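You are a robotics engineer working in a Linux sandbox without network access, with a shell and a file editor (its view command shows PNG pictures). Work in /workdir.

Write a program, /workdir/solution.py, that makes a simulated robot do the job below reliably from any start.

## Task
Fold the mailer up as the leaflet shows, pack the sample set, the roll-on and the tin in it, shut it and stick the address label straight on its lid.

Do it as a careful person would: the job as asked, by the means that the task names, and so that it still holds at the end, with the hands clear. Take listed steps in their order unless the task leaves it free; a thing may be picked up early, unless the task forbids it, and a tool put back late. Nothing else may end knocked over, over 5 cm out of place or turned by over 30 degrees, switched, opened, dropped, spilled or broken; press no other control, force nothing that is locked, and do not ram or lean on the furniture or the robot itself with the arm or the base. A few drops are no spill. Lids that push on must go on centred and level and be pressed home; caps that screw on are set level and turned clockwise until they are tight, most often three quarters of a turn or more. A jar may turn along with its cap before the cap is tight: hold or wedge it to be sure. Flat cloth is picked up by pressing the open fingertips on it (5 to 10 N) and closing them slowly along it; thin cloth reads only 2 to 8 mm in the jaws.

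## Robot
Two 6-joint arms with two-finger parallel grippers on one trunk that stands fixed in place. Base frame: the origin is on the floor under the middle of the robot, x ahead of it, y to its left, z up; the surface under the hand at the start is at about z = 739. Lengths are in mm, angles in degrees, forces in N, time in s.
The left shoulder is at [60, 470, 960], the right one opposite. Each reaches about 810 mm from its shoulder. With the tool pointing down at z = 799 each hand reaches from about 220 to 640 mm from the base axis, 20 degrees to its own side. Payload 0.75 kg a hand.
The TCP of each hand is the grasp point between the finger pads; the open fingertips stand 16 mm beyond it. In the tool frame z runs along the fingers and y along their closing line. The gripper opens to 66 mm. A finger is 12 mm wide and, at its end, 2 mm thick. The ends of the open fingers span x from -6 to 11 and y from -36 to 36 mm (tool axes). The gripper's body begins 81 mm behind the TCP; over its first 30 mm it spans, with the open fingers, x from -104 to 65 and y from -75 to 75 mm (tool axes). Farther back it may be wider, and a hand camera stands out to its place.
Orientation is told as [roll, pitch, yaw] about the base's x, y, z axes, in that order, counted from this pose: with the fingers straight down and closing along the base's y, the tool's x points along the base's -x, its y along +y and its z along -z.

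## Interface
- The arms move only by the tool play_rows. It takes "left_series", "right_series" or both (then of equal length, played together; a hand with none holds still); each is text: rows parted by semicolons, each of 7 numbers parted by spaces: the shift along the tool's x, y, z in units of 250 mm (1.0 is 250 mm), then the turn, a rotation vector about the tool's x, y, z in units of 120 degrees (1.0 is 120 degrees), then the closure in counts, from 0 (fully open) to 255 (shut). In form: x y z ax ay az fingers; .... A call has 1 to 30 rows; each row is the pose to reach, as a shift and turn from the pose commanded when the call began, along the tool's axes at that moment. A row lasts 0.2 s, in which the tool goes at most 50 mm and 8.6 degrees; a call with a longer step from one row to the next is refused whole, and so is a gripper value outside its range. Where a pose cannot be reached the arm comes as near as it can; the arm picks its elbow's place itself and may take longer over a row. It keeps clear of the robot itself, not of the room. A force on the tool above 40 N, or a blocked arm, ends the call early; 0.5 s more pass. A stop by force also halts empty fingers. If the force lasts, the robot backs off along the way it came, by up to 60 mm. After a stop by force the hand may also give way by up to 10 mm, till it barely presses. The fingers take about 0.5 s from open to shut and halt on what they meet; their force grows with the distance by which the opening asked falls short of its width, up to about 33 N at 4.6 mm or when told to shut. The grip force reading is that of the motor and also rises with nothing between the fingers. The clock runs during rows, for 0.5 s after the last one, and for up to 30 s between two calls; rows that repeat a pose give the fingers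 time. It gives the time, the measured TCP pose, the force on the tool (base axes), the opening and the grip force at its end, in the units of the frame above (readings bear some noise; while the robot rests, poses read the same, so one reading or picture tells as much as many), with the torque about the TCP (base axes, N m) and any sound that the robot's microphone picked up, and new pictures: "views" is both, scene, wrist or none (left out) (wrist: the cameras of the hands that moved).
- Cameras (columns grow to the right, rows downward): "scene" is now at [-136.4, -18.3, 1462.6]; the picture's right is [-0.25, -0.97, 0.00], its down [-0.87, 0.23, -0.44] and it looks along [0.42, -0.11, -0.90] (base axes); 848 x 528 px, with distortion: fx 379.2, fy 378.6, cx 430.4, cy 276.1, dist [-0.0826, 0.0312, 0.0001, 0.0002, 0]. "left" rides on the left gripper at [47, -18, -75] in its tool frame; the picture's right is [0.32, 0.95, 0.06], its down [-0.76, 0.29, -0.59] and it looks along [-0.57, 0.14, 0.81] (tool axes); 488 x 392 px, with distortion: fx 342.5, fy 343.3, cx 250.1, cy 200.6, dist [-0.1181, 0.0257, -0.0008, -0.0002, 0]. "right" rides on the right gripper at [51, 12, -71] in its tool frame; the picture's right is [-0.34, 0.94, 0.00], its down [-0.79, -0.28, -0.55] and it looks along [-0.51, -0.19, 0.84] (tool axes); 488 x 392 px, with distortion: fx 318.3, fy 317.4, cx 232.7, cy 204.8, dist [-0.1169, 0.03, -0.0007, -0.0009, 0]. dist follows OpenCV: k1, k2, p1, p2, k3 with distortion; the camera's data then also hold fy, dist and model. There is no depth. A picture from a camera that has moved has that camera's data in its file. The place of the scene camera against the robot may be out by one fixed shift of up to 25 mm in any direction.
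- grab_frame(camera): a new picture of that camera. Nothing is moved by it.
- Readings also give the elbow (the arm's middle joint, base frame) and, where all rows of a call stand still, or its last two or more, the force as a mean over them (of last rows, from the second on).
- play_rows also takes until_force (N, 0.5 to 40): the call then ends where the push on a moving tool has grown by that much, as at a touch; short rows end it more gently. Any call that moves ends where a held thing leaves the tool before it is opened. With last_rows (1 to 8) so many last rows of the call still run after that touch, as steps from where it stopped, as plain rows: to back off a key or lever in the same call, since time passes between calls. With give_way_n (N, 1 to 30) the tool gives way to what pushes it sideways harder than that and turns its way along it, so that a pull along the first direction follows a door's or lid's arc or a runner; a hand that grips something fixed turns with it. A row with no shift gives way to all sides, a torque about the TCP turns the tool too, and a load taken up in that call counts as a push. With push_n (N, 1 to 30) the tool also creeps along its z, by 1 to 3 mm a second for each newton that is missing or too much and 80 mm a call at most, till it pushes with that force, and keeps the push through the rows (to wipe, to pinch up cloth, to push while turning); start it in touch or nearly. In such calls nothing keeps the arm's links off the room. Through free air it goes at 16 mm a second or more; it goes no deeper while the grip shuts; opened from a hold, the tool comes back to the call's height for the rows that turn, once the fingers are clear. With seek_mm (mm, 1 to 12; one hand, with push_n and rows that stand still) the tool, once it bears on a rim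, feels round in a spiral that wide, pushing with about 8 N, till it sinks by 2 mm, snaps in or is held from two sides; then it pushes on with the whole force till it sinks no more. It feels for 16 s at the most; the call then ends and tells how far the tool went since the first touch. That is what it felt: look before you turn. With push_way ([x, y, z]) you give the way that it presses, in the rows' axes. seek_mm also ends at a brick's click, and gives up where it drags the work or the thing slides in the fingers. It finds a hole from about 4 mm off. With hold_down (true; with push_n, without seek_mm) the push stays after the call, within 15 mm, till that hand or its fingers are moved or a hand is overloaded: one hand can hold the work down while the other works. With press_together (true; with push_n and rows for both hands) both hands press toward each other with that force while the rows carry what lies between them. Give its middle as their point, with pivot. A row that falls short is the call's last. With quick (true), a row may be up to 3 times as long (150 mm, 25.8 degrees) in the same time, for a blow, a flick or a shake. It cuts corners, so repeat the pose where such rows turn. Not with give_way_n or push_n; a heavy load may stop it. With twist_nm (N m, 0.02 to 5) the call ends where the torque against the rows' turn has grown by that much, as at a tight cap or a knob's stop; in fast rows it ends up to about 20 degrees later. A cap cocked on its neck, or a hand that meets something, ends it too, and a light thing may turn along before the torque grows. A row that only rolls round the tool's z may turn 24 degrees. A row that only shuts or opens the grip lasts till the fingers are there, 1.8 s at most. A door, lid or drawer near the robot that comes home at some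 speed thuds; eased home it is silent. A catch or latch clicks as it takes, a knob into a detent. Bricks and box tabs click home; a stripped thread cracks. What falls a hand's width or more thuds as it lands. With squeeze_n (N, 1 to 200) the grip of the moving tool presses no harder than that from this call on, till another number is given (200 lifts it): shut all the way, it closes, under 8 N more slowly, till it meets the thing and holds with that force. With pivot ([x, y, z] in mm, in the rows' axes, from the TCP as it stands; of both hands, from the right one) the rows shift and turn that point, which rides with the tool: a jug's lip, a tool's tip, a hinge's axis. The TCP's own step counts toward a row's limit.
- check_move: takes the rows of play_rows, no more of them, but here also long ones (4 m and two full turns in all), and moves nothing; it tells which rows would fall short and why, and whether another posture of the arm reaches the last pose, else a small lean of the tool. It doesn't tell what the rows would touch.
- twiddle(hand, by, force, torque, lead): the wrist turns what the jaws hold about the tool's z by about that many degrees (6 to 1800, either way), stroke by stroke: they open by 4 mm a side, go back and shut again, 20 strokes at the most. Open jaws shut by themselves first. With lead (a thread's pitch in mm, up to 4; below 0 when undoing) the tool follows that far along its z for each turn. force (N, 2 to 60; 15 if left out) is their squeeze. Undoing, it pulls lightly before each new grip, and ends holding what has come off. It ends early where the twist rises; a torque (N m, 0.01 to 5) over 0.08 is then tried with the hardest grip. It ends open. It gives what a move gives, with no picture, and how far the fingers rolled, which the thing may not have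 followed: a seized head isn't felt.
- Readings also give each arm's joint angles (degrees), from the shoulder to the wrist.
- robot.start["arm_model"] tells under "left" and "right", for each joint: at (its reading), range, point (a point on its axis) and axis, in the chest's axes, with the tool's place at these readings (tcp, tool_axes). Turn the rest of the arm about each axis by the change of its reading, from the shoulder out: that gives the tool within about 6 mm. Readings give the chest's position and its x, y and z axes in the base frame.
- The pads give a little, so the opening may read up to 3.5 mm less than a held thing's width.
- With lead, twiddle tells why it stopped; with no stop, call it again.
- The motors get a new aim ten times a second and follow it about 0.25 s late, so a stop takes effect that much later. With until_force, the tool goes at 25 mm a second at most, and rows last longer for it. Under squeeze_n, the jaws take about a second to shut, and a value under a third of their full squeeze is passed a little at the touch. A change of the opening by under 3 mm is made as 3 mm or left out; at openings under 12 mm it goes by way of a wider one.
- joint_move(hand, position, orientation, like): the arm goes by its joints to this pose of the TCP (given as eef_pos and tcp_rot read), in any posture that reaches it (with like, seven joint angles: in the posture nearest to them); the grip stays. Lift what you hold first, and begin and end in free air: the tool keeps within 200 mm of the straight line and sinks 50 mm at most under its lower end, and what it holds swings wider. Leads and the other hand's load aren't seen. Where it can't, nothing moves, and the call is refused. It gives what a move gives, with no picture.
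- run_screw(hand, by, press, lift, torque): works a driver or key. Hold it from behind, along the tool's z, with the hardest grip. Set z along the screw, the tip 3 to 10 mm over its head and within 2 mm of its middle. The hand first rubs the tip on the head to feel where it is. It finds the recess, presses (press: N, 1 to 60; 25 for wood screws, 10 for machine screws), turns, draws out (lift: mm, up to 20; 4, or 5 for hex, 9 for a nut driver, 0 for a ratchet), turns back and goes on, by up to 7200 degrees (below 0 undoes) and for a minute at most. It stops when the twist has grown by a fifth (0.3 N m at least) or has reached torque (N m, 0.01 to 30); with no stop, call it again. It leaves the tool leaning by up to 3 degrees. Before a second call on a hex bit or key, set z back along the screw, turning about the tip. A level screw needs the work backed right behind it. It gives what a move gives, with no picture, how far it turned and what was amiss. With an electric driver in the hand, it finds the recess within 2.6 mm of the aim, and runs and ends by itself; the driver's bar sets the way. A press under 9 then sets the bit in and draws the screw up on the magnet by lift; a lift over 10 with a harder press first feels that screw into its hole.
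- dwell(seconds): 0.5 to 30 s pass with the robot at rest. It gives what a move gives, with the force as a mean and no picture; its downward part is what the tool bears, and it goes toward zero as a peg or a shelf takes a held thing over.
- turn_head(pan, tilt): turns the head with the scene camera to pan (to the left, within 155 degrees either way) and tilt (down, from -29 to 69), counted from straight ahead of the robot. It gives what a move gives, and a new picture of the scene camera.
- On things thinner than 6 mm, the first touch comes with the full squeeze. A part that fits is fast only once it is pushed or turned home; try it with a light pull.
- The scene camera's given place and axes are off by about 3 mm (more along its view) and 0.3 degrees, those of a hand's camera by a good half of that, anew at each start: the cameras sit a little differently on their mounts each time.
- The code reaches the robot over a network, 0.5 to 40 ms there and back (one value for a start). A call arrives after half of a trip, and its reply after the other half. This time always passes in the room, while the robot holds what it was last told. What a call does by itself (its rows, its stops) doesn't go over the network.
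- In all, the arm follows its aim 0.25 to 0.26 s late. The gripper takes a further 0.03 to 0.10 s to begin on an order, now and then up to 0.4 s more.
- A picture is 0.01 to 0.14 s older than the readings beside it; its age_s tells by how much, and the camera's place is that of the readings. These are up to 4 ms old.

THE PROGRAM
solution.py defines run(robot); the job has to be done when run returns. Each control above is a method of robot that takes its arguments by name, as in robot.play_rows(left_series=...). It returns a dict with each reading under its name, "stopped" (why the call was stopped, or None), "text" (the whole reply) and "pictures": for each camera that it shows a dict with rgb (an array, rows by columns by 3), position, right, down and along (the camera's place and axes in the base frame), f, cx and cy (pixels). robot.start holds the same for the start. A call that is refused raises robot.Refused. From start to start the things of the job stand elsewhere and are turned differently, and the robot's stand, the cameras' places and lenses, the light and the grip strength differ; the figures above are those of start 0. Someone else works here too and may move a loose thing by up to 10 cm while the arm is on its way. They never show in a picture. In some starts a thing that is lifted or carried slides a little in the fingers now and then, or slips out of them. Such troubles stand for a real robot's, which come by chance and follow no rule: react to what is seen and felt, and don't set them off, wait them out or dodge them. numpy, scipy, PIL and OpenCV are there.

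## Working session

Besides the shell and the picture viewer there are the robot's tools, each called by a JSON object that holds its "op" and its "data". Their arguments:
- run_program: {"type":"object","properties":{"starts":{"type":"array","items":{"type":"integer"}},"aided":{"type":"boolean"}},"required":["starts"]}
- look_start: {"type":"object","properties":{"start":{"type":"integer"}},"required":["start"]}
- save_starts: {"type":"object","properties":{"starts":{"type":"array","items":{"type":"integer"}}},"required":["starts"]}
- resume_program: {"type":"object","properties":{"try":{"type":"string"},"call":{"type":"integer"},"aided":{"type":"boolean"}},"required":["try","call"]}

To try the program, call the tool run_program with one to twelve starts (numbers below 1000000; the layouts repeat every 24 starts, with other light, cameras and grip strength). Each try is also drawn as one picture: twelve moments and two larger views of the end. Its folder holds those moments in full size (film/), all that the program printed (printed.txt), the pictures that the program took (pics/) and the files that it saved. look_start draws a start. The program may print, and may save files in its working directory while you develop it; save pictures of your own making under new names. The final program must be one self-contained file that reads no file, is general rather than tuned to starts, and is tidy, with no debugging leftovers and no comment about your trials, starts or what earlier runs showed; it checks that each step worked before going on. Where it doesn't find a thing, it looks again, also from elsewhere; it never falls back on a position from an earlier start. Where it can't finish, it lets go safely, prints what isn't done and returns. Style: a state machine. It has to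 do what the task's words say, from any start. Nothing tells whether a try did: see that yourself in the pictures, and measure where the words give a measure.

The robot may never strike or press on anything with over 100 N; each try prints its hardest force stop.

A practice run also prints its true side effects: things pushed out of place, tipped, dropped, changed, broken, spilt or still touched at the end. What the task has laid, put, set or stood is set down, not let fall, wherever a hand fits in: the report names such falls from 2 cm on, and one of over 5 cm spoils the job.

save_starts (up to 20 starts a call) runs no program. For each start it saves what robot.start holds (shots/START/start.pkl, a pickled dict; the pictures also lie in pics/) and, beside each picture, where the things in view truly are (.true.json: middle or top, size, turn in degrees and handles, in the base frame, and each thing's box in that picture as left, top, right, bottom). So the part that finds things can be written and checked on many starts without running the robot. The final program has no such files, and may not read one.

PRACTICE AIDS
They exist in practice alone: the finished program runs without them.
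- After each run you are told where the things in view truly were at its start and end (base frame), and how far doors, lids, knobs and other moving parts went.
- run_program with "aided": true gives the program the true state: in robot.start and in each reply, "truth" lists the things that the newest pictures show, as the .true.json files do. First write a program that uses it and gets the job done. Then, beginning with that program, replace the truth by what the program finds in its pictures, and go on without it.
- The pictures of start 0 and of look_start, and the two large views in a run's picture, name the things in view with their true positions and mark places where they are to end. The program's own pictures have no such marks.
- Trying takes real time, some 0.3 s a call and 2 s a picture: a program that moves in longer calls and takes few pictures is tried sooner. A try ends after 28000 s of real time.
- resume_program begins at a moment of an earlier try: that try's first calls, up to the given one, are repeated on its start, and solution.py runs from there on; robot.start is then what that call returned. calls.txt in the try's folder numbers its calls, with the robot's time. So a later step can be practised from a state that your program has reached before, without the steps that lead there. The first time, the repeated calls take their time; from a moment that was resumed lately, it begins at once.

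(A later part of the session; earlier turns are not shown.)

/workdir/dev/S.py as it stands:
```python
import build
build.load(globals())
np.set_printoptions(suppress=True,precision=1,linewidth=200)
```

```bash
cd /workdir; cat dev/src/70_carrying.py
```

```text
# ---------------------------------------------------------------- the goods and the label

TABLE = Grid((190, -200), (700, 460), 4)
GOODS_SQUEEZE = 12
PACKING_RAKES = (15, 21, 9)
PARKING_RAKES = (20, 10, 30, 0, 40, -15)
PACKING_WIDTH = 150
LABEL_SPOT = (2, -17)
LID_HEIGHT = 72


def room_around(polygons):
    """How far (mm) each cell of the table is from the nearest of these outlines."""
    return np.minimum(cv2.distanceTransform(1 - TABLE.cover(polygons), cv2.DIST_L2, 5) * TABLE.step, 99)


def room_for(solid, yaw, room):
    """The least room under the solid, for each cell of the table on which it might be set."""
    footprint = Grid((-64, -64), (65, 65), TABLE.step).cover([solid.moved(spot(0, 0, yaw)).corners()])
    return cv2.erode(np.float32(room), footprint)


def unwound(place):
    """The heading of a place, counted within the range through which the left wrist can roll."""
    return wrap(heading(place[:3, 0]) + 30) - 30


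def swept(outlines, *places):
    """The outlines at many stages of a slide through these places."""
    return [apply(blend(a, b, t), np.insert(outline, 2, 0, 1))
            for a, b in zip(places, places[1:]) for t in np.linspace(0, 1, 12) for outline in outlines]


class Carrying(Hands):
    """The left hand's work with the goods."""

    def plan_parking(self, needed, wanted):
        """The moves that get all goods out of the room that is needed now and, if they can, out of that wanted later."""
        points, needed, wanted = TABLE.points(), room_around(needed), room_around(wanted)
        to_leaflet = -15 - apply(inverse(self.eyes.leaflet), points)[..., 1]
        awkward = (np.interp(points[..., 0], (266, 274, 500, 540), (9000, 70, 20, 0)) + 9000 * (to_leaflet < 36)
                   + np.interp(apply(inverse(self.eyes.table_edge), points)[..., 1], (-50, -33, -29), (0, 30, 9000)))

        def in_the_way(solid):
            under = TABLE.cover([solid.corners()]) > 0
            return 9000 * (needed[under].min(initial=99) < 7) + 1500 * (wanted[under].min(initial=99) < 7)

        def spots(solid, others):
            room = np.minimum.reduce([needed, room_around(other.corners() for other in others) - 4, to_leaflet])
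            for yaw, least_x in ((90, 0), (125, 305), (130, 592)):
                reach = np.linalg.norm(TABLE.xy + 60 * vec(cos(yaw), sin(yaw)) - self.arms["left"].shoulder, axis=-1)
                cost = (100 + awkward + 9000 * (points[..., 0] < least_x) + np.interp(reach, (450, 560, 572, 580), (0, 80, 300, 9000))
                        + np.interp(room_for(solid, yaw, room), (0, 7, 14, 30), (9000, 900, 30, 0))
                        + np.interp(room_for(solid, yaw, wanted), (8, 14), (1500, 0)))
                if cost.min() < 9000:
                    yield cost.min(), spot(*TABLE.xy.reshape(-1, 2)[cost.argmin()], yaw)

        def plans(waiting, parked):
            yield sum(map(in_the_way, waiting.values())), []
            for name, solid in waiting.items():
                rest = {key: other for key, other in waiting.items() if key != name}
                for cost, place in spots(solid, [*rest.values(), *parked]):
                    more, moves = cheapest(plans(rest, [*parked, solid.moved(place)]))
                    yield cost + more, [(name, place), *moves]

        return cheapest(plans(self.eyes.goods, []))[1]

    def clearance(self, way, *but):
        """How far (mm) the hand stays from the things round it."""
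        gaps = []
        for name, (frame, low, high) in self.eyes.obstacles().items():
            points = apply(inverse(frame) @ way.pose, hand_points(way.opening))
            gaps.append(99 if name in but else np.linalg.norm(points - np.clip(points, low, high), axis=1).min())
        return min(gaps)

    def grasp(self, solid, rake):
        axes = attitude() @ turn("y", rake)
        return fingertip_at((0, 0, 3 + 6 * abs(sin(rake))), axes, min(solid.size[1] + 16, FULL_OPENING)).carried(solid.place)

    def viewpoint(self, way):
        """Back from a way and tipped, so that the hand's camera sees all that will lie between the fingers."""
        return Way(way.pose @ pose((0, 0, -160), turn("y", 12)) @ pose((0, 0, 75)), FULL_OPENING)

    def turning(self, solid, place, rake, point):
        """The ways that turn a grasped solid, at a point in the air, till it lies as at this place."""
        return [self.grasp(solid.moved(pose(point, turn("z", yaw))), rake) for yaw in np.linspace(unwound(solid.place), unwound(place), 3)]

    def choose_grasp(self, name, solid, rakes, onward):
        """The hand's yaw against the solid, and its rake, with which it can be taken and carried along the onward ways."""
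        arm, options = self.arms["left"], []
        yaws = itertools.product(range(0, 360, 20), [0]) if solid.round else itertools.product((0, 180), (0, -10, 10))
        for (yaw, skew), (rank, rake) in itertools.product(yaws, enumerate(rakes)):
            turned = solid.turned(yaw + skew)
            way = self.grasp(turned, rake)
            clearance = min(self.clearance(way, name), self.clearance(self.viewpoint(way), name))
            if clearance > 4 and arm.angles_for(way.pose, vec(30, 50, 70, 0, 50, 30 + unwound(turned.place)))[1] < 1:
                ways = [self.station("left", way), self.viewpoint(way), way, *onward(turned, rake)]
                turning = sum(gap(a.pose, b.pose)[1] for a, b in zip(ways, ways[1:]))
                options.append((rank + abs(skew) + turning / 60 - min(clearance, 15), (yaw + skew, rake), ways))
        options.sort(key=lambda option: option[0])
        return next((choice for _, choice, ways in options if arm.can_follow(ways)), None)

    def come_over(self, way, *then):
        """Takes the hand from its station to a way, round the mailer's upright lid."""
        self.prepare("left", self.round_lid("left", way), way, *then)
        self.rig.move("left", self.round_lid("left", way), way)

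    def look_closely(self, name):
        """Finds one of the goods with the left hand's camera, or else with the scene camera. Tells if it lay as expected."""
        expected = self.eyes.goods[name]
        found = self.eyes.search_near(expected, self.eyes.picture("left"), 40)
        if not found:
            self.leave("left", self.round_lid("left", self.arms["left"].aim))
        self.eyes.goods[name] = found or self.eyes.seek(name, expected, GOODS_AREA, "left")
        return found

    def draw_nearer(self, name, rakes, onward):
        """Slides one of the goods with the fingertips to where it can be grasped, and gives that grasp."""
        solid, arm = self.eyes.goods[name], self.arms["left"]
        start = solid.place[:3, 3]
        low = [corners for corners in self.mailer.corners() if corners[:, 2].min() < 20]
        room = room_around(low + [other.corners() for key, other in self.eyes.goods.items() if key != name])
        toward = heading(arm.shoulder - start[:2])

        def suits(goal, distance):
            stops = [solid.moved(blend(solid.place, goal, 1 + miss / distance)) for miss in (-12, 0)]
            return (room[TABLE.cover(swept([solid.outline], solid.place, goal)[4:]) > 0].min(initial=99) > 2
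                    and apply(inverse(self.eyes.table_edge), goal[:3, 3])[1] < -35
                    and all(self.choose_grasp(name, stop, rakes, onward) for stop in stops))

        def slides():
            for distance, swerve in itertools.product(range(30, 181, 25), (0, -25, 25, -50, 50, -90, 90, -135, 135, 180)):
                goal = spot(distance * cos(toward + swerve), distance * sin(toward + swerve)) @ solid.place
                point = start - 9 * unit(goal[:3, 3] - start) + (0, 0, solid.height + 2)
                for spin, veer in ((toward + 180, 0), (90, -30), (-90, -30), (180, 0)) if suits(goal, distance) else ():
                    way = fingertip_at(point, self.reaching("left", point, spin, veer))
                    ways = [way.raised(110), way, way.carried(goal @ inverse(solid.place))]
                    if min(self.clearance(way, name) for way in ways) > 6 and arm.can_follow(ways):
                        yield goal, ways

        goal, ways = next(slides(), (None, None))
        check(ways, f"the {name} lies where it cannot be grasped")
        self.come_over(*ways)
        self.touch_down({"left": ways[1]}, 6)
        self.drag(["left"], solid.place, goal)
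        self.eyes.goods[name] = solid.moved(goal)
        self.leave("left", arm.aim.raised(5), arm.aim.raised(60), self.round_lid("left", arm.aim.raised(60)))
        return self.choose_grasp(name, self.eyes.goods[name], rakes, onward)

    def pick_up(self, name, rakes, onward):
        """Shuts the fingers on one of the goods. Gives the ways from there on."""
        arm, choice = self.arms["left"], self.choose_grasp(name, self.eyes.goods[name], rakes, onward)
        yaw, rake = choice or self.draw_nearer(name, rakes, onward)
        expected = self.eyes.goods[name]
        way = self.grasp(expected.turned(yaw), rake)
        self.come_over(self.viewpoint(way), way, *onward(expected.turned(yaw), rake))
        seen = self.look_closely(name)
        check(seen and gap(seen.place, expected.place)[0] < 25, f"the {name} does not lie where it was")
        way = self.grasp(seen.turned(yaw), rake)
        path = [way.opened(0) for way in (way, *onward(seen.turned(yaw), rake))]
        check(self.clearance(way, name) > 2 and arm.room(arm.q, [arm.aim, *path]) > 1, f"the {name} needs another grasp")
        self.rig.move("left", way.raised(30))
        self.rig.move("left", way.raised(8), way, speed=60)
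        check(arm.lag[2] < 6, f"the fingers do not pass the {name}")
        self.rig.move("left", path[0], squeeze_n=GOODS_SQUEEZE)
        self.rig.wait(1)
        check(abs(arm.opening - seen.size[1]) < 7, f"the {name} is not between the fingers")
        return path

    def carry(self, name, path):
        """Carries what the fingers hold to the end of a path and lets go. If the hand is stopped, it sets it back."""
        arm, solid = self.arms["left"], self.eyes.goods[name]
        width, arm.hold = arm.opening, Hold.GOODS
        for reached, way in enumerate(path[1:]):
            try:
                self.rig.move("left", way, speed=120 if reached < len(path) - 3 else 50)
                check(arm.opening > width / 2, f"the {name} has slipped out of the fingers")
            except Trouble:
                arm.hold = None
                self.rig.move("left", *[Way(arm.pose)] * 5)
                if arm.opening > width / 2:
                    self.rig.move("left", *path[reached::-1], speed=60)
                self.eyes.goods[name] = solid.moved(pose((*arm.pose[:2, 3], 0), solid.place[:3, :3]))
                raise
        arm.hold = None
        self.rig.move("left", path[-1].opened(width + 8), squeeze_n=FULL_SQUEEZE)

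    def park(self, name, place):
        def onward(solid, rake):
            there = self.grasp(solid.moved(place), rake)
            middle = np.clip((solid.place + place)[:2, 3] / 2, (380, 0), (470, 400))
            return [self.grasp(solid, rake).raised(30), *self.turning(solid, place, rake, (*middle, 30)), *map(there.raised, (30, 8, -1))]

        self.carry(name, self.pick_up(name, PARKING_RAKES, onward))
        self.eyes.goods[name] = self.eyes.goods[name].moved(place)
        way = self.arms["left"].aim
        self.rig.move("left", way.raised(30), self.viewpoint(way))
        if self.look_closely(name):
            self.leave("left", self.round_lid("left", self.viewpoint(way)))

    def next_lane(self, width):
        """Where across the mailer and how high the next of the goods is set, and to which side (if any) it is then pushed."""
        spans = sorted((solid.corners()[:, 1].min(), solid.corners()[:, 1].max()) for solid in self.eyes.packed.values())
        bounds = [-PACKING_WIDTH / 2, *itertools.chain(*spans), PACKING_WIDTH / 2]
        low, high = max(zip(bounds[::2], bounds[1::2]), key=lambda free: free[1] - free[0])
        side = 0 if len(self.eyes.goods) == 1 else 1 if high == bounds[-1] else -1 if low == bounds[0] else 0
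        lane = 24 * side if side else np.clip((low + high) / 2, -28, 28)
        if min(lane - low, high - lane) < width / 2 + 2:
            return 0, CARD + max(solid.height for solid in self.eyes.packed.values()), 0
        return lane, CARD, side

    def pack(self, name):
        """Lays one of the goods in the mailer and pushes it aside to make room for the next."""
        width = self.eyes.goods[name].size[1]
        lane, level, side = self.next_lane(width)

        def inside(way, u, v, z):
            return way.shifted(self.mailer.place[:3, :3] @ (u, v - lane, z))

        def onward(solid, rake):
            place, lifted = self.mailer.place @ spot(0, lane, 180), self.grasp(solid, rake).raised(30)
            there, beside = self.grasp(solid.moved(place), rake).raised(level), apply(self.mailer.place, (-50, 222, 125))
            return [lifted, lifted.shifted((0, max(0, beside[1] - solid.place[1, 3]), 95)), *self.turning(solid, place, rake, beside),
                    inside(there, -8, lane, 100), *map(there.raised, (85, 8, -1))]

        self.carry(name, self.pick_up(name, PACKING_RAKES, onward))
        way = self.arms["left"].aim
        self.eyes.packed[name] = self.eyes.goods.pop(name).moved(spot(0, side * (PACKING_WIDTH - width) / 2 if side else lane))
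        if side:
            shut, behind, pushed = way.opened(0), lane - side * (width / 2 + 10), side * (PACKING_WIDTH / 2 - width)
            self.rig.move("left", way.raised(25), *(inside(shut, 0, behind, z) for z in (25, 25, 5)), speed=80)
            self.rig.move("left", inside(shut, 0, pushed, 5), inside(shut, 0, pushed - 11 * side, 7), speed=40)
        up, over = self.arms["left"].aim.raised(25), inside(way.opened(FULL_OPENING), -25, 0, 130)
        self.rig.move("left", up, inside(way.opened(up.opening), -5, 0, 100), over)
        self.eyes.look_inside()
        self.leave("left", over.shifted((0, 150, 20)))


class Labelling(Hands):
    """Takes the label off its feeder and sticks it on the lid."""

    laid = False

    def laying(self, u, z, opening=0.0):
        return self.tip((LABEL_SPOT[0] + u, LABEL_SPOT[1], z), attitude(-90, 62, 180), opening)

    def dabbing(self, u):
        return self.tip((LABEL_SPOT[0] + u, LABEL_SPOT[1], LID_HEIGHT + 1), attitude(-90, 30, 90))

    def peel(self):
        def at_label(x, z, opening=0.0):
            return fingertip_at((x, 0, self.eyes.label.height + z), attitude(-90, 65, 180), opening).carried(self.eyes.label.place)

        self.prepare("right", at_label(-65, 50, FULL_OPENING), at_label(-55, 3), at_label(-LABEL_GRIP, 0))
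        self.rig.move("right", at_label(-65, 50, FULL_OPENING))
        seen = self.eyes.search_near(self.eyes.label, self.eyes.picture("right"), 30)
        check(seen, "the label is no longer where it was")
        self.eyes.label = self.eyes.label.moved(blend(self.eyes.label.place, seen.place, 0.5))
        self.rig.move("right", at_label(-55, 30, 24), at_label(-55, 4, 24), at_label(-LABEL_GRIP, 3, 24), speed=80)
        self.rig.move("right", *(at_label(-LABEL_GRIP, 4, opening) for opening in (12, 6, 0, 0)))
        self.arms["right"].hold = Hold.LABEL
        self.rig.move("right", at_label(-39, 6), at_label(-49, 20), speed=30)
        self.rig.move("right", at_label(-55, 70), speed=50)

    def inspect_label(self):
        """Looks at the label in the right hand with the left hand's camera. Gives how it is shifted and turned in the fingers."""
        arm = self.arms["right"]
        pinch = arm.pose @ pose((0, 0, FINGERTIP), attitude(-90, 90, 180).T)
        fit = fit_held_label(self.eyes.label, pinch, self.eyes.picture("left"))
        if fit.support < 0.5:
            arm.hold = None
            raise Trouble("the label is not in the fingers")
        return spot(*fit.values[:3])

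    def stick(self):
        """The right hand lays the label on the lid, and lets go once the left hand has pressed the far end on."""
        arm, keys = self.arms["right"], ((-20, 150), (-20, 128), (-20, 115), (-23, 98), (-26, 88), (-28, 79))
        down = [self.laying(*key) for key in keys]
        self.prepare("left", self.dabbing(25).withdrawn(105), self.dabbing(25))
        self.rig.move("left", self.dabbing(25).withdrawn(105))
        self.eyes.observe("left")
        if arm.room(arm.q, [arm.aim, *down]) < 2:
            self.rig.swing("right", [self.station("right", down[0]), *down])
        self.rig.move("right", *(self.laying(*key) for key in keys[:2]))
        pinch = self.mailer.place @ spot(LABEL_SPOT[0] - LABEL_GRIP, LABEL_SPOT[1])
        correction = pinch @ inverse(self.inspect_label()) @ inverse(pinch)

        def laying(*key):
            return self.laying(*key).carried(correction)

        self.rig.move("right", *(laying(*key) for key in keys[1:]), speed=30)
        self.dab(25)
        self.rig.move("right", laying(-28, 80, 6), laying(-28, 82, 14), laying(-28, 82, 14))
        arm.hold, self.laid = None, True
        self.rig.move("right", laying(-45, 82, 14), speed=20)
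        self.leave("right", laying(-45, 150, 14))
        self.rig.move("left", self.arms["left"].aim.raised(12))

    def smooth(self):
        """Presses the laid label on along its length. Gives where it lies on the mailer."""
        above = self.dabbing(0).withdrawn(110)
        if gap(self.arms["left"].pose, above.pose)[0] > 150:
            self.prepare("left", above, self.dabbing(0))
            self.rig.move("left", above)
        for u in (0, -27):
            self.dab(u)
            self.rig.move("left", self.dabbing(u).raised(12))
        self.rig.move("left", above)
        self.eyes.observe("left", "lid")
        expected = replace(self.eyes.label, place=self.mailer.place @ spot(*LABEL_SPOT), height=LID_HEIGHT)
        seen = self.eyes.search_near(expected, self.eyes.picture("left"), 40)
        self.leave("left", above)
        seen = seen or self.eyes.search_near(expected, self.eyes.picture("scene"), 40)
        check(seen, "the label is not seen on the lid")
        return inverse(self.mailer.place) @ seen.place

    def dab(self, u):
        way = self.dabbing(u)
        self.rig.move("left", way.raised(11), way.raised(3), way, way.pushing((0, 0, -5)), speed=80)
```

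```bash
cd /workdir; cat dev/src/10_core.py dev/src/20_mailer.py; cat dev/build.py dev/loader.py dev/exp.py
```

```text
import itertools
import math
import re
from collections import Counter
from dataclasses import dataclass, field, replace
from enum import Enum, IntEnum
from functools import cached_property, partial

import cv2
import numpy as np
from scipy.ndimage import map_coordinates
from scipy.optimize import least_squares
from scipy.spatial.transform import Rotation

SIDES = {"left": 1, "right": -1}
TOOL_DOWN = np.diag([-1.0, 1.0, -1.0])
OTHER = {"left": "right", "right": "left"}
FULL_OPENING = 66.0
FINGERTIP = 16.0
ROUGH_TABLE_HEIGHT = 739.0
DECK_CORNER = (190, 600, 840)


# ---------------------------------------------------------------- geometry

def vec(*values):
    return np.array(values, float)


def unit(v):
    v = np.asarray(v, float)
    return v / np.linalg.norm(v)


def turn(axis, degrees):
    if isinstance(axis, str):
        axis = np.eye(3)["xyz".index(axis)]
    return cv2.Rodrigues(unit(axis) * math.radians(degrees))[0]


def pose(position=(0, 0, 0), axes=None):
    T = np.eye(4)
    T[:3, 3] = position
    if axes is not None:
        T[:3, :3] = axes
    return T


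def inverse(T):
    return pose(-T[:3, :3].T @ T[:3, 3], T[:3, :3].T)


def apply(T, points):
    return np.asarray(points, float) @ T[:3, :3].T + T[:3, 3]


def rotvec(R):
    return Rotation.from_matrix(R).as_rotvec(degrees=True)


def from_rotvec(v):
    return cv2.Rodrigues(np.radians(v))[0]


def nudged(T, change):
    return T @ pose(change[:3], from_rotvec(change[3:6]))


def spot(x, y, yaw=0.0):
    """A place on the table."""
    return pose((x, y, 0), turn("z", yaw))


def blend(A, B, t):
    swing = rotvec(A[:3, :3].T @ B[:3, :3])
    return pose(A[:3, 3] * (1 - t) + B[:3, 3] * t, A[:3, :3] @ from_rotvec(swing * t))


def gap(A, B):
    """Distance (mm) and angle (degrees) between two poses."""
    return np.linalg.norm(A[:3, 3] - B[:3, 3]), np.linalg.norm(rotvec(A[:3, :3].T @ B[:3, :3]))


def wrap(degrees, period=360.0):
    return (degrees + period / 2) % period - period / 2


def sin(degrees):
    return math.sin(math.radians(degrees))


def cos(degrees):
    return math.cos(math.radians(degrees))


def heading(direction):
    return math.degrees(math.atan2(direction[1], direction[0]))


def steps(first, last, step):
    return np.linspace(first, last, max(2, math.ceil(abs(last - first) / step) + 1))


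def cheapest(options):
    return min(options, key=lambda option: option[0])


def read_pose(reply, side):
    axes = Rotation.from_euler("xyz", reply[side + "_tcp_rot"], degrees=True).as_matrix()
    return pose(reply[side + "_eef_pos"], axes @ TOOL_DOWN)


class Kinematics:
    """One arm's joints, from the model that the robot gives."""

    def __init__(self, start, side):
        model = start["arm_model"][side]
        chest = pose(start["chest position"], Rotation.from_matrix(np.array(start["chest axes"]).T).as_matrix())
        self.used = [i for i, (lo, hi) in enumerate(model["range"]) if hi > lo]
        self.at = np.array(model["at"])[self.used]
        self.range = np.array(model["range"])[self.used]
        self.points = apply(chest, np.array(model["point"])[self.used])
        self.axes = np.array([unit(chest[:3, :3] @ model["axis"][i]) for i in self.used])
        self.tool = chest @ pose(model["tcp"], Rotation.from_matrix(np.array(model["tool_axes"]).T).as_matrix())

    def forward(self, q):
        """The tool's pose, and each joint's point and axis."""
        M = np.eye(4)
        points, axes = [], []
        for point, axis, angle in zip(self.points, self.axes, np.radians(q - self.at)):
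            points.append(apply(M, point))
            axes.append(M[:3, :3] @ axis)
            R = cv2.Rodrigues(axis * angle)[0]
            M = M @ pose(point - R @ point, R)
        return M @ self.tool, np.array(points), np.array(axes)

    def solve(self, T, q):
        """Joint angles near q for a tool pose, and by how much they miss it."""
        q = np.array(q, float)
        for _ in range(60):
            now, points, axes = self.forward(q)
            miss = np.r_[T[:3, 3] - now[:3, 3], 200 * cv2.Rodrigues(T[:3, :3] @ now[:3, :3].T)[0].ravel()]
            if np.linalg.norm(miss) < 0.05:
                break
            J = np.vstack([np.cross(axes, now[:3, 3] - points).T, 200 * axes.T])
            step = np.degrees(np.linalg.solve(J.T @ J + 30 * np.eye(len(q)), J.T @ miss))
            q = np.clip(q + step * min(1, 20 / np.abs(step).max()), *self.range.T)
        return q, np.linalg.norm(miss)
# ---------------------------------------------------------------- the mailer's shape
# The mailer's own frame has its origin on the table under the middle of the floor,
# x toward the lid, y to the left and z up. Outlines are those of the flat blank.

CARD = 3.0
THUMB_NOTCH = 13.0


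@dataclass
class Panel:
    parent: str
    hinge: np.ndarray
    outward: np.ndarray
    outline: np.ndarray

    @property
    def length(self):
        return np.ptp(self.outline @ self.outward[:2])

    @property
    def width(self):
        return np.ptp(self.outline @ self.outward[1::-1])

    def point(self, along, radius):
        """The point of the blank at this place along the crease and this far from it."""
        return np.where(self.outward[:2] == 0, along, (self.hinge + radius * self.outward)[:2])

    def swing(self, degrees):
        R = turn(np.cross(self.outward, (0, 0, 1)), degrees)
        return pose(self.hinge - R @ self.hinge, R)


def make_panels():
    def panel(parent, hinge, outward, outline, mirror=(1, 1)):
        outline = np.array(outline, float) * mirror
        if cv2.contourArea(outline.astype(np.float32), True) < 0:
            outline = outline[::-1]
        return Panel(parent, vec(*vec(*hinge) * mirror, CARD / 2), vec(*vec(*outward) * mirror, 0), outline)

    def across(half):
        return half + [(x, -y) for x, y in half[::-1]]

    def along(half):
        return half + [(-x, y) for x, y in half[::-1]]

    panels = {
        "floor": panel("", (0, 0), (1, 0), across([(-58.8, 98.3), (58.8, 98.3)])),
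        "front wall": panel("floor", (-58.8, 0), (-1, 0), across([(-58.8, 95), (-129.8, 95)])),
        "back wall": panel("floor", (58.8, 0), (1, 0), across([(58.8, 95), (129.8, 95)])),
        "lid": panel("back wall", (129.8, 0), (1, 0), across([(129.8, 87), (244.3, 87)])),
        "tuck flap": panel("lid", (244.3, 0), (1, 0), across([(244.3, 82.4), (290, 82.4), (302.5, 75), (308.8, 61)])),
    }
    ear = [(61.5, 95), (61.5, 150), (112, 150), (127, 123), (127.5, 95)]
    wing = [(242, 87), (216, 149), (181, 149), (166, 139.5), (153, 128.3), (142.7, 116.3), (134.5, 101), (131, 87)]
    for side, s in SIDES.items():
        for name, parent, start, half in (("outer wall", "floor", 98.3, [(60.3, 98.3), (60.3, 169.2)]),
                                          ("wall top", side + " outer wall", 169.2, [(56.5, 169.2), (56.5, 176)]),
                                          ("inner wall", side + " wall top", 176, [(56, 176), (54, 246)])):
            panels[f"{side} {name}"] = panel(parent, (0, start), (0, 1), along(half), (1, s))
        panels[side + " front ear"] = panel("front wall", (61.5, 95), (0, 1), ear, (-1, s))
        panels[side + " back ear"] = panel("back wall", (61.5, 95), (0, 1), ear, (1, s))
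        panels[side + " lid wing"] = panel("lid", (198, 87), (0, 1), wing, (1, s))
    return panels


PANELS = make_panels()


def outline_marks(outline, spacing):
    """Points along a counter-clockwise outline, with the directions along it and out of it."""
    marks = []
    for a, b in zip(outline, np.roll(outline, -1, 0)):
        count = max(1, round(np.linalg.norm(b - a) / spacing))
        x, y = unit(b - a)
        marks += [((*(a + (b - a) * (i + 0.5) / count), 0), (x, y, 0), (y, -x, 0)) for i in range(count)]
    return np.array(marks).transpose(1, 0, 2)


def make_marks():
    """The marks on all panels' edges: where they are, whose they are, and which crease (if any) they lie on."""
    marks, owners, creases = [], [], []
    for i, (name, panel) in enumerate(PANELS.items()):
        own = outline_marks(panel.outline, 6)
        own = own[:, (own[0, :, 0] > -129) | (np.abs(own[0, :, 1]) > THUMB_NOTCH)]
        own[0, :, 2] = CARD / 2
        crease = np.full(own.shape[1], -1)
        for k, (other, joined) in enumerate(PANELS.items()):
            if joined.parent and name in (other, joined.parent):
                crease[np.abs((own[0] - joined.hinge) @ joined.outward) < 0.1] = k
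        marks.append(own)
        owners.append(np.full(len(crease), i))
        creases.append(crease)
    return np.concatenate(marks, 1), np.concatenate(owners), np.concatenate(creases)


MARKS, MARK_OWNERS, MARK_CREASES = make_marks()


@dataclass
class Mailer:
    """Where the mailer lies and how far each of its creases is folded."""

    place: np.ndarray
    folds: dict = field(default_factory=lambda: dict.fromkeys(PANELS, 0.0))

    def folded(self, changes):
        return Mailer(self.place, {**self.folds, **changes})

    def moved(self, place):
        return Mailer(place, self.folds)

    def frame(self, name):
        """Takes points of the flat blank to where this panel now has them."""
        panel = PANELS[name]
        return self.frame(panel.parent) @ panel.swing(self.folds[name]) if panel.parent else self.place

    @cached_property
    def frames(self):
        return np.array([self.frame(name) for name in PANELS])

    def edges(self):
        frames = self.frames[MARK_OWNERS]
        points, along, outward = np.einsum("nij,knj->kni", frames[:, :3, :3], MARKS)
        return points + frames[:, :3, 3], along, outward

    def corners(self):
        return [apply(frame, np.insert(panel.outline, 2, CARD / 2, 1)) for frame, panel in zip(self.frames, PANELS.values())]

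    def tucked_in(self):
        """Whether the tuck flap's edge is on the inner side of the front wall."""
        edge = apply(self.frame("tuck flap"), (*PANELS["tuck flap"].point(0, PANELS["tuck flap"].length), 0))
        return apply(inverse(self.frame("front wall")), edge)[2] > -2 * CARD

    def first_hit(self, eye, points):
        """How far beyond each point (mm) the sight line through it first meets card."""
        nearest = np.full(len(points), np.inf)
        for frame, panel in zip(self.frames, PANELS.values()):
            start, rays = apply(inverse(frame), eye), (points - eye) @ frame[:3, :3]
            share = (CARD / 2 - start[2]) / np.where(rays[:, 2] == 0, 1e-9, rays[:, 2])
            normals = (np.roll(panel.outline, -1, 0) - panel.outline)[:, ::-1] * (1, -1)
            inside = np.all((start + share[:, None] * rays)[:, :2] @ normals.T <= np.sum(panel.outline * normals, 1), 1)
            nearest = np.where(inside & (share > 0), np.minimum(nearest, share), nearest)
        return (nearest - 1) * np.linalg.norm(points - eye, axis=1)

    def seen_in(self, picture):
        """For each mark, the offset to the face of the card that is seen, and how its edge shows."""
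        points, along, outward = self.edges()
        normals = self.frames[MARK_OWNERS, :3, 2]
        sight = picture.eye - points
        pixel = np.linalg.norm(sight, axis=1) / picture.K[0, 0]
        across = np.cross(sight, along)
        across *= (np.sign(np.sum(across * outward, 1)) / np.linalg.norm(across, axis=1))[:, None]
        cut, facing = MARK_CREASES < 0, np.sum(sight * outward, 1) > 0.4 * np.linalg.norm(sight, axis=1)
        flat = np.array(list(self.folds.values()))[MARK_CREASES] < 25
        cues = np.where(cut, np.where(facing, Cue.CUT, Cue.SHADE), np.where(flat, Cue.CREASE, Cue.SHADE))
        cues[np.isinf(self.first_hit(picture.eye, points + across * (2 + 1.5 * pixel[:, None])))] = Cue.CARD
        cues[self.first_hit(picture.eye, points - 1.5 * outward) < -4] = Cue.HIDDEN
        cues[picture.at(picture.blocked, picture.project(points)) > 0.5] = Cue.HIDDEN
        face = np.sign(np.sum(normals * np.where((~cut & (cues == Cue.CARD))[:, None], across, sight), 1))
        return normals * (CARD / 2 * face * (cues != Cue.CUT))[:, None], cues
import glob,sys
def text(): return '\n\n'.join(open(f).read().rstrip('\n')+'\n' for f in sorted(glob.glob('/workdir/dev/src/[0-9]*.py')))
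def load(env,d='/workdir/dev/src'):
    for f in sorted(glob.glob(d+'/[0-9]*.py')): exec(compile(open(f).read(),f,'exec'),env)
if __name__=='__main__': open('/workdir/solution.py','w').write(text())
import sys, traceback, shutil
sys.path.insert(0,'/workdir/dev')
def run(robot):
    env={'robot':robot}
    out=open('out.txt','w',buffering=1); old=sys.stdout; sys.stdout=out
    src=open('/workdir/dev/exp.py').read(); open('exp.py','w').write(src)
    import build; open('built.py','w').write(build.text())
    try: exec(compile('from harness import *\n'+src,'exp','exec'),env)
    except Exception: traceback.print_exc(file=out)
    try: env["rig"].call("grab_frame",camera="scene")
    except Exception: pass
    sys.stdout=old; out.close()
import S; S.TRIES=3; TEyes.cheat=False
rig,J=start(robot); J.run(); print('\nEND',J.state)
```

```bash
cd /workdir; cat dev/src/30_motion.py; cat dev/src/50_eyes.py
```

```text
# ---------------------------------------------------------------- moving the arms

class Trouble(Exception):
    """A step did not work."""


class Refusal(Trouble):
    """The robot would not take a call."""


def check(condition, complaint):
    if not condition:
        raise Trouble(complaint)


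Hold = Enum("Hold", "PRESS FRONT_WALL BACK_WALL GOODS LABEL")
# Low and high corners of the gripper's rail, motor, two cameras and wrist, in the tool's axes.
HAND_BOXES = (((-22, -75, -97), (17, 75, -73)), ((-36, -50, -97), (0, 50, -85)), ((-117, -23, -135), (10, 23, -95)),
              ((38, -28, -95), (68, 28, -70)), ((-30, -30, -220), (30, 30, -135)))
HAND_BODY = np.concatenate([list(itertools.product(*map(steps, low, high, [14] * 3))) for low, high in HAND_BOXES])


def hand_points(opening):
    """Points all over the hand, in the tool's axes."""
    return np.concatenate([HAND_BODY, [(x * (6 + 0.35 * back), y * (opening / 2 + 2 + 0.35 * back), FINGERTIP - back)
                                       for x in (-1, 0, 1) for y in (-1, 1) for back in range(0, 70, 11)]])


@dataclass
class Way:
    """A pose of the TCP, with the opening of the jaws and the force that the tool is to exert there."""

    pose: np.ndarray
    opening: float = 0.0
    push: np.ndarray = field(default_factory=lambda: np.zeros(3))

    def carried(self, T):
        return Way(T @ self.pose, self.opening, T[:3, :3] @ self.push)

    def shifted(self, shift):
        return Way(pose(shift) @ self.pose, self.opening)

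    def raised(self, height):
        return self.shifted((0, 0, height))

    def withdrawn(self, distance):
        return self.shifted(-distance * self.pose[:3, 2])

    def opened(self, opening):
        return replace(self, opening=opening)

    def pushing(self, force):
        return replace(self, push=np.array(force, float))

    def toward(self, other, t):
        return Way(blend(self.pose, other.pose, t), self.opening + (other.opening - self.opening) * t,
                   self.push + (other.push - self.push) * t)


def attitude(spin=0.0, lean=0.0, toward=0.0):
    """Tool axes: pointing down, spun about the upright, the wrist then leant toward a compass heading."""
    return turn((-sin(toward), cos(toward), 0), lean) @ turn("z", spin) @ TOOL_DOWN


def fingertip_at(point, axes, opening=0.0, finger=0):
    """The way that puts the end of one finger's pad (-1, +1), or the middle between them (0), on a point."""
    return Way(pose(point, axes) @ pose((0, -finger * opening / 2, -FINGERTIP)), opening)


class Arm:
    """One arm. Aims are true poses over the table; commands lead them by the sag and friction of the joints."""

    SAG = vec(0, 0.28, 0.1, 0, 0, 0)
    SAG_PER_LEVER = vec(0, 3.15, 2.45, 3.0, 1.6, 0)
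    FRICTION = vec(0.32, 0.02, 0.36, 0.3, 0.2, 0.35)
    FRICTION_PER_LEVER = vec(0, 1.8, 0.75, 0, 0, 0)
    GIVE = vec(0.8, 0.2, 0.28, 0.7, 1.0, 5.0)

    def __init__(self, start, side):
        self.side = side
        self.joints = Kinematics(start, side)
        self.footing = pose((0, 0, -ROUGH_TABLE_HEIGHT))
        self.offsets = np.zeros(6)
        self.shoulder = self.joints.points[0, :2]
        self.hold = None
        self.read(start)
        self.camera = inverse(self.reading) @ Picture(start["pictures"][side]).T
        self.command = self.reading
        self.aim = Way(self.pose, self.opening)

    def read(self, reply):
        self.reading = read_pose(reply, self.side)
        self.q = self.joints.solve(self.reading, np.array(reply[self.side + "_joint angles"])[self.joints.used])[0]
        self.force = np.array(reply[self.side + "_force"])
        self.opening = reply[self.side + "_opening"]

    def pose_at(self, q):
        return self.footing @ self.joints.forward(q + self.offsets)[0]

    @property
    def pose(self):
        return self.pose_at(self.q)

    @property
    def holding(self):
        """The command that keeps the arm where it is, as after a stop."""
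        return self.joints.forward(self.q + self.lead(self.q, np.zeros(3))[0])[0]

    @property
    def lag(self):
        return self.pose[:3, 3] - self.aim.pose[:3, 3]

    def angles_for(self, T, near):
        q, miss = self.joints.solve(inverse(self.footing) @ T, near + self.offsets)
        return q - self.offsets, miss

    def lead(self, q, push):
        """How far the command has to lead each joint to stand at q, and how much more to move it."""
        tool, points, axes = self.joints.forward(q)
        speeds = np.cross(axes, tool[:3, 3] - points) / 1000
        wrist = np.cross(axes, points[4] - points)[:, 2] / 1000 * (np.arange(6) < 3)
        lever = (wrist + speeds[:, 2]) / 2
        return (self.SAG + self.SAG_PER_LEVER * lever + self.GIVE * (speeds @ push),
                self.FRICTION + self.FRICTION_PER_LEVER * np.abs(lever))

    def commands(self, ways):
        q = self.q
        lead, friction = self.lead(q, self.aim.push)
        sense = np.clip((self.joints.solve(self.command, q)[0] - lead - q) / friction, -1, 1)
        before = self.angles_for(self.aim.pose, q)[0] + lead
        commands = []
        for way in ways:
            q, miss = self.angles_for(way.pose, q)
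            if miss > 2:
                raise Trouble(f"the {self.side} arm does not reach {way.pose[:3, 3].round()}")
            lead, friction = self.lead(q, way.push)
            sense = np.clip(sense + (q + lead - before) / 0.12, -1, 1)
            before = q + lead
            low, high = self.joints.range.T
            commands.append(self.joints.forward(np.clip(before + friction * sense, low + 1, high - 1))[0])
        return commands

    def room(self, q, ways):
        """How far (degrees, up to 20) the joints stay from their limits when they follow these ways from q."""
        room, (low, high) = 20.0, self.joints.range.T
        for way in in_rows({self.side: ways}, {self.side: ways[0]}, 400, 20)[self.side]:
            previous, (q, miss) = q, self.angles_for(way.pose, q)
            room = min(room, (q - low).min() - miss, (high - q).min() - miss, 80 - np.abs(q - previous).max(), 20 - 20 * miss)
            if room < 0:
                break
        return room

    def postures(self, ways):
        """Joint angles at the first of these ways from which all of them can be followed, each with its room."""
        for wrist in ((0, 50, 0), (0, 50, 120), (0, 50, -120), (0, -40, 0), (0, -40, 120), (0, -40, -120)):
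            q = self.angles_for(ways[0].pose, vec(45, 35, 85, *wrist))[0]
            room = self.room(q, ways)
            if room > 1:
                yield q, room

    def can_follow(self, ways):
        return any(room > 2.5 for _, room in self.postures(ways))

    def posture_for(self, ways):
        postures = list(self.postures(ways))
        check(postures, f"the {self.side} arm has no posture for {ways[-1].pose[:3, 3].round()}")
        return max(postures, key=lambda posture: posture[1] - np.abs(posture[0] - self.q).max() / 40)[0]


def in_rows(paths, starts, speed, swing=6.5):
    """Cuts the paths of one or both hands, way by way in step, into rows of 0.2 s."""
    rows = {side: [] for side in paths}
    last = dict(starts)
    for i in range(max(map(len, paths.values()))):
        goal = {side: path[min(i, len(path) - 1)] for side, path in paths.items()}
        count = 1
        for side in paths:
            distance, angle = gap(last[side].pose, goal[side].pose)
            count = max(count, math.ceil(distance / (0.2 * speed) - 0.01), math.ceil(angle / swing - 0.01))
        for side in paths:
            rows[side] += [last[side].toward(goal[side], (k + 1) / count) for k in range(count)]
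        last = goal
    return rows


def shortfall(reply):
    """What a reply tells of rows that were out of reach by more than a little."""
    text = " ".join(f"{key}: {value}" for key, value in reply.items() if "out of reach" in key)
    misses = np.array(re.findall(r"short by ([\d.]+) mm and ([\d.]+) degrees", text), float)
    return "" if misses.size and np.all(misses < (6, 3)) else text


class Rig:
    """Both arms, and the calls that move them."""

    def __init__(self, robot):
        self.robot = robot
        self.arms = {side: Arm(robot.start, side) for side in SIDES}
        self.reply = robot.start
        self.clicks = 0

    def call(self, control, **arguments):
        try:
            self.reply = getattr(self.robot, control)(**arguments)
        except self.robot.Refused as refusal:
            raise Refusal(f"{control} was refused: {refusal}") from None
        self.clicks += str(self.reply.get("heard")).count("click")
        for side, arm in self.arms.items():
            if side + "_eef_pos" in self.reply:
                arm.read(self.reply)
        return self.reply

    def wait(self, seconds):
        self.call("dwell", seconds=seconds)

    def move(self, side, *ways, speed=160, **options):
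        self.move_both({side: ways}, speed, **options)

    def move_both(self, paths, speed=160, **options):
        aims = in_rows(paths, {side: self.arms[side].aim for side in paths}, speed)
        rows = {side: [Way(T, way.opening) for T, way in zip(self.arms[side].commands(ways), ways)] for side, ways in aims.items()}
        while all(rows.values()):
            rows = in_rows(rows, {side: Way(self.arms[side].command, self.arms[side].aim.opening) for side in paths}, 240, 8.4)
            done = self.play({side: ways[:30] for side, ways in rows.items()}, options)
            rows = {side: ways[done:] for side, ways in rows.items()}
        for side, ways in aims.items():
            self.arms[side].aim = ways[-1]

    def play(self, rows, options):
        """Plays rows of commands and tells how many were played; card sliding out of the jaws only interrupts them."""
        series = {}
        for side, ways in rows.items():
            lines = []
            for way in ways:
                step = inverse(self.arms[side].command) @ way.pose
                numbers = np.r_[step[:3, 3] / 250, rotvec(step[:3, :3]) / 120]
                closure = round(255 * (1 - np.clip(way.opening / FULL_OPENING, 0, 1)))
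                lines.append(" ".join(f"{number:.6f}" for number in numbers) + f" {closure}")
            series[side + "_series"] = ";".join(lines)
        reply = self.call("play_rows", **series, **options)
        stopped = reply["stopped"] or shortfall(reply)
        row = re.search(r"stopped in row (\d+)", stopped)
        done = min(int(row[1]), len(lines)) if row else len(lines)
        for side, ways in rows.items():
            arm = self.arms[side]
            arm.command = arm.holding if stopped else ways[-1].pose
            arm.aim = Way(arm.pose, ways[done - 1].opening)
        if stopped and ("left the tool" not in stopped or any(self.arms[side].hold == Hold.GOODS for side in rows)):
            raise Trouble(f"the move was stopped: {stopped}")
        return done

    def swing(self, side, ways):
        """Goes through free air to the first of these ways, in a posture that suits all of them."""
        arm = self.arms[side]
        start, goal = arm.q, arm.posture_for(ways)
        try:
            self.move_joints(side, goal)
        except Refusal:
            for share in (0.3, 0.7, 1.0):
                self.move_joints(side, start + share * (goal - start))
        arm.aim = Way(ways[0].pose, arm.aim.opening)

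    def move_joints(self, side, q):
        arm = self.arms[side]
        q = np.clip(q + arm.lead(q, np.zeros(3))[0], *(arm.joints.range + (1, -1)).T)
        command = arm.joints.forward(q)[0]
        like = np.zeros(7)
        like[arm.joints.used] = q
        orientation = Rotation.from_matrix(command[:3, :3] @ TOOL_DOWN).as_euler("xyz", degrees=True)
        reply = self.call("joint_move", hand=side, position=command[:3, 3].tolist(), orientation=orientation.tolist(),
                          like=like.tolist())
        arm.command = arm.holding if reply["stopped"] else command
        arm.aim = Way(arm.pose, arm.aim.opening)
        if reply["stopped"]:
            raise Trouble(f"the move was stopped: {reply['stopped']}")
# ---------------------------------------------------------------- keeping track of things

GOODS_AREA = Grid((200, -280), (680, 440), 2.5)
LABEL_AREA = Grid((270, -620), (670, -170), 2.5)
HEAD_POSES = ((0, 55), (-12, 60), (12, 50))
LOOKOUTS = ((330, 440), (430, 300), (360, 130))
# The left hand's spin, lean and heading of lean, the point of the blank that its camera looks at, and the distance.
CALIBRATION_VIEWS = (
    (0, 28, 90, 60, 130, 300), (0, 0, 0, 120, 110, 230), (0, 52, 90, 90, 90, 270), (-45, 45, 70, 150, 100, 240),
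    (-90, 50, 90, 60, 110, 240), (-90, 20, 60, 120, 110, 200), (-90, 0, 0, 60, 150, 200), (90, 25, 90, 60, 60, 260),
    (180, 25, 90, 20, 160, 220), (180, 50, 90, 40, 100, 260), (180, 25, 180, 120, 110, 240))


def aloft(side, axes, x=340, y=300):
    return Way(pose((x, SIDES[side] * y, 240), axes), FULL_OPENING)


class Eyes:
    """What the cameras have shown of the mailer, the goods, the label and the table."""

    def __init__(self, rig):
        self.rig = rig
        self.scene = pose((0, 0, -ROUGH_TABLE_HEIGHT))
        self.mailer = Mailer(spot(320, 0))
        self.goods, self.packed = {}, {}
        self.label = self.table_edge = self.leaflet = None

    def picture(self, camera):
        arm = self.rig.arms.get(camera)
        if arm:
            self.rig.wait(0.5)
        picture = Picture(self.rig.call("grab_frame", camera=camera)["pictures"][camera])
        picture.T = arm.pose @ arm.camera if arm else self.scene @ picture.T
        return picture

    def clear_view(self, side):
        self.rig.swing(side, [aloft(side, attitude(), 330, 440)])

    def find_blank(self):
        """Finds the flat mailer, and by it where the scene camera is over the table."""
        for pan, tilt in HEAD_POSES:
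            self.rig.call("turn_head", pan=pan, tilt=tilt)
            picture = self.picture("scene")
            given = picture.T
            blank = match_outline(Mailer(spot(320, 0)), picture, range(-60, 61, 4), 320)
            fit = fit_camera(picture, blank, [20, 20, 20, 0.25, 0.25, 0.25, 4], (8, 6, 4, 3, 2, 2))
            if fit.support > 0.5:
                self.scene = picture.T @ inverse(given) @ self.scene
                self.mailer = blank.moved(blank.place @ spot(0, 0, fit.values[6]))
                return
        raise Trouble("the flat mailer is not seen")

    def sight_blank(self, side):
        """Looks at the blank from many postures of an arm. Gives the joint angles and camera poses."""
        arm, s, sights = self.rig.arms[side], SIDES[side], []
        for spin, lean, toward, u, v, distance in CALIBRATION_VIEWS:
            axes = attitude(s * spin, lean, s * toward)
            position = apply(self.mailer.place, (u, s * v, 0)) - axes @ (distance * vec(-sin(21), 0, cos(21)) + arm.camera[:3, 3])
            least_height = LABEL.height + 45 - (hand_points(FULL_OPENING) @ axes[2]).min()
            way = Way(pose(np.maximum(position, (290, -999, least_height)), axes), FULL_OPENING)
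            try:
                if arm.room(arm.q, [arm.aim, way]) < 5:
                    self.rig.move(side, aloft(side, arm.aim.pose[:3, :3]))
                    self.rig.swing(side, [aloft(side, axes), way])
                self.rig.move(side, way)
            except Trouble:
                continue
            picture = self.picture(side)
            aim_camera(picture, self.mailer)
            for reaches in ((20, 14, 10, 6), (5, 4, 3)):
                fit = fit_camera(picture, self.mailer, [20, 20, 20, 4, 4, 4], reaches)
            if fit.support > 0.45:
                sights.append((arm.q, picture.T, fit.information))
        self.rig.move(side, aloft(side, arm.aim.pose[:3, :3]))
        self.clear_view(side)
        return sights

    def calibrate_arms(self):
        """Measures both arms against the blank, then lays the table's frame as near to the base frame as they allow."""
        arms = self.rig.arms.values()
        for arm in arms:
            sights = self.sight_blank(arm.side)
            check(len(sights) >= 6 and calibrate(arm, sights) < 0.8, f"the {arm.side} camera's views of the blank do not agree")
        shift = spot(*-np.mean([apply(arm.footing, (350, 0, ROUGH_TABLE_HEIGHT))[:2] - (350, 0) for arm in arms], 0))
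        self.scene, self.mailer = shift @ self.scene, self.mailer.moved(shift @ self.mailer.place)
        for arm in arms:
            arm.footing, arm.aim = shift @ arm.footing, arm.aim.carried(shift)
        measured = self.mailer.place
        check(gap(self.observe().place, measured)[0] < 3, "the blank has moved while the arms were measured against it")

    def search(self, solid, picture, grid, count=4):
        """The best fit of a solid within a part of the table, if it is good enough."""
        fits = [fit_solid(candidate, picture) for candidate in solid_candidates(solid, picture, grid, count)]
        best = max(fits, key=lambda fit: fit.support)
        return best.shape if best.support > 0.52 else None

    def search_near(self, solid, picture, reach):
        """Finds a solid near where it is thought to be, and keeps it the same way round."""
        middle, yaw = solid.place[:2, 3], heading(solid.place[:3, 0])
        found = self.search(solid, picture, Grid(middle - reach, middle + reach + 1, 2))
        if not found:
            return None
        return found.moved(spot(*found.place[:2, 3], yaw + (not solid.round) * wrap(heading(found.place[:3, 0]) - yaw, 180)))

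    def seek(self, name, solid, grid, side):
        """Finds a solid with the scene camera. Failing that, a free hand goes from place to place and both cameras look."""
        def pictures():
            yield self.picture("scene")
            for lookout in LOOKOUTS:
                self.rig.swing(side, [aloft(side, attitude(), *lookout)])
                yield from map(self.picture, ("scene", side))

        found = next(filter(None, (self.search(solid, picture, grid) for picture in pictures())), None)
        check(found, f"the {name} is not seen")
        return found

    def survey_table(self):
        self.goods = {name: self.seek(name, solid, GOODS_AREA, "left") for name, solid in GOODS.items()}
        self.label = self.seek("label", LABEL, LABEL_AREA, "right")
        picture = self.picture("scene")
        x, y, _ = np.concatenate([*self.mailer.corners(), *(solid.corners() for solid in self.goods.values())]).max(0)
        edge, clarity = find_line(picture, (450, 0), 0, 400, (y - 20, 500))
        self.table_edge = edge if clarity > 0.19 else spot(450, y + 10)
        foot, clarity = find_line(picture, (0, -40), -90, 300, (x - 20, 740))
        self.leaflet = foot if clarity > 0.19 else spot(x + 15, 0, -90)

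    def review_goods(self):
        """Looks whether any of the goods on the table lies elsewhere by now."""
        picture = self.picture("scene")
        for name, solid in self.goods.items():
            if not self.search_near(solid, picture, 12):
                self.goods[name] = self.search(solid, picture, GOODS_AREA) or solid

    def note_packed(self):
        """What has slipped from the fingers into the mailer counts as packed."""
        for name, solid in list(self.goods.items()):
            place = inverse(self.mailer.place) @ solid.place
            if np.all(np.abs(place[:2, 3]) < (56, 86)):
                self.packed[name] = self.goods.pop(name).moved(place)

    def look_inside(self):
        """Measures with the left hand's camera where the packed goods lie on the mailer's floor."""
        place = self.observe("left").place
        picture = self.picture("left")
        picture.T = pose((0, 0, -CARD)) @ picture.T
        for name, solid in self.packed.items():
            found = self.search_near(solid.moved(place @ solid.place), picture, 25)
            self.packed[name] = found.moved(inverse(place) @ found.place) if found else solid

    def expect(self, folds):
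        self.mailer = self.mailer.folded(folds)

    def observe(self, side=None, *loose):
        """Looks at the mailer with the scene camera and one hand's. The loose folds may be at any angle."""
        pictures = [self.picture(camera) for camera in (side, "scene") if camera]
        fit = track_mailer(self.mailer, pictures, loose)
        check(fit.support > 0.25, "the mailer is not recognised")
        self.mailer = fit.shape
        return self.mailer

    def obstacles(self):
        """Boxes (frame, low and high corner) round the robot's deck, the leaflet, the mailer's panels and the goods."""
        boxes = {"deck": (self.rig.arms["left"].footing, (0, -600, 0), DECK_CORNER),
                 "leaflet": (self.leaflet @ pose(axes=turn("x", -20)), (-600, 0, -50), (600, 200, 400))}
        for frame, (name, panel) in zip(self.mailer.frames, PANELS.items()):
            boxes[name] = (frame, (*panel.outline.min(0), 0), (*panel.outline.max(0), CARD))
        for name, solid in self.goods.items():
            boxes[name] = (solid.place, (*5 - solid.size / 2, 0), (*solid.size / 2 - 5, solid.height))
        return boxes
```

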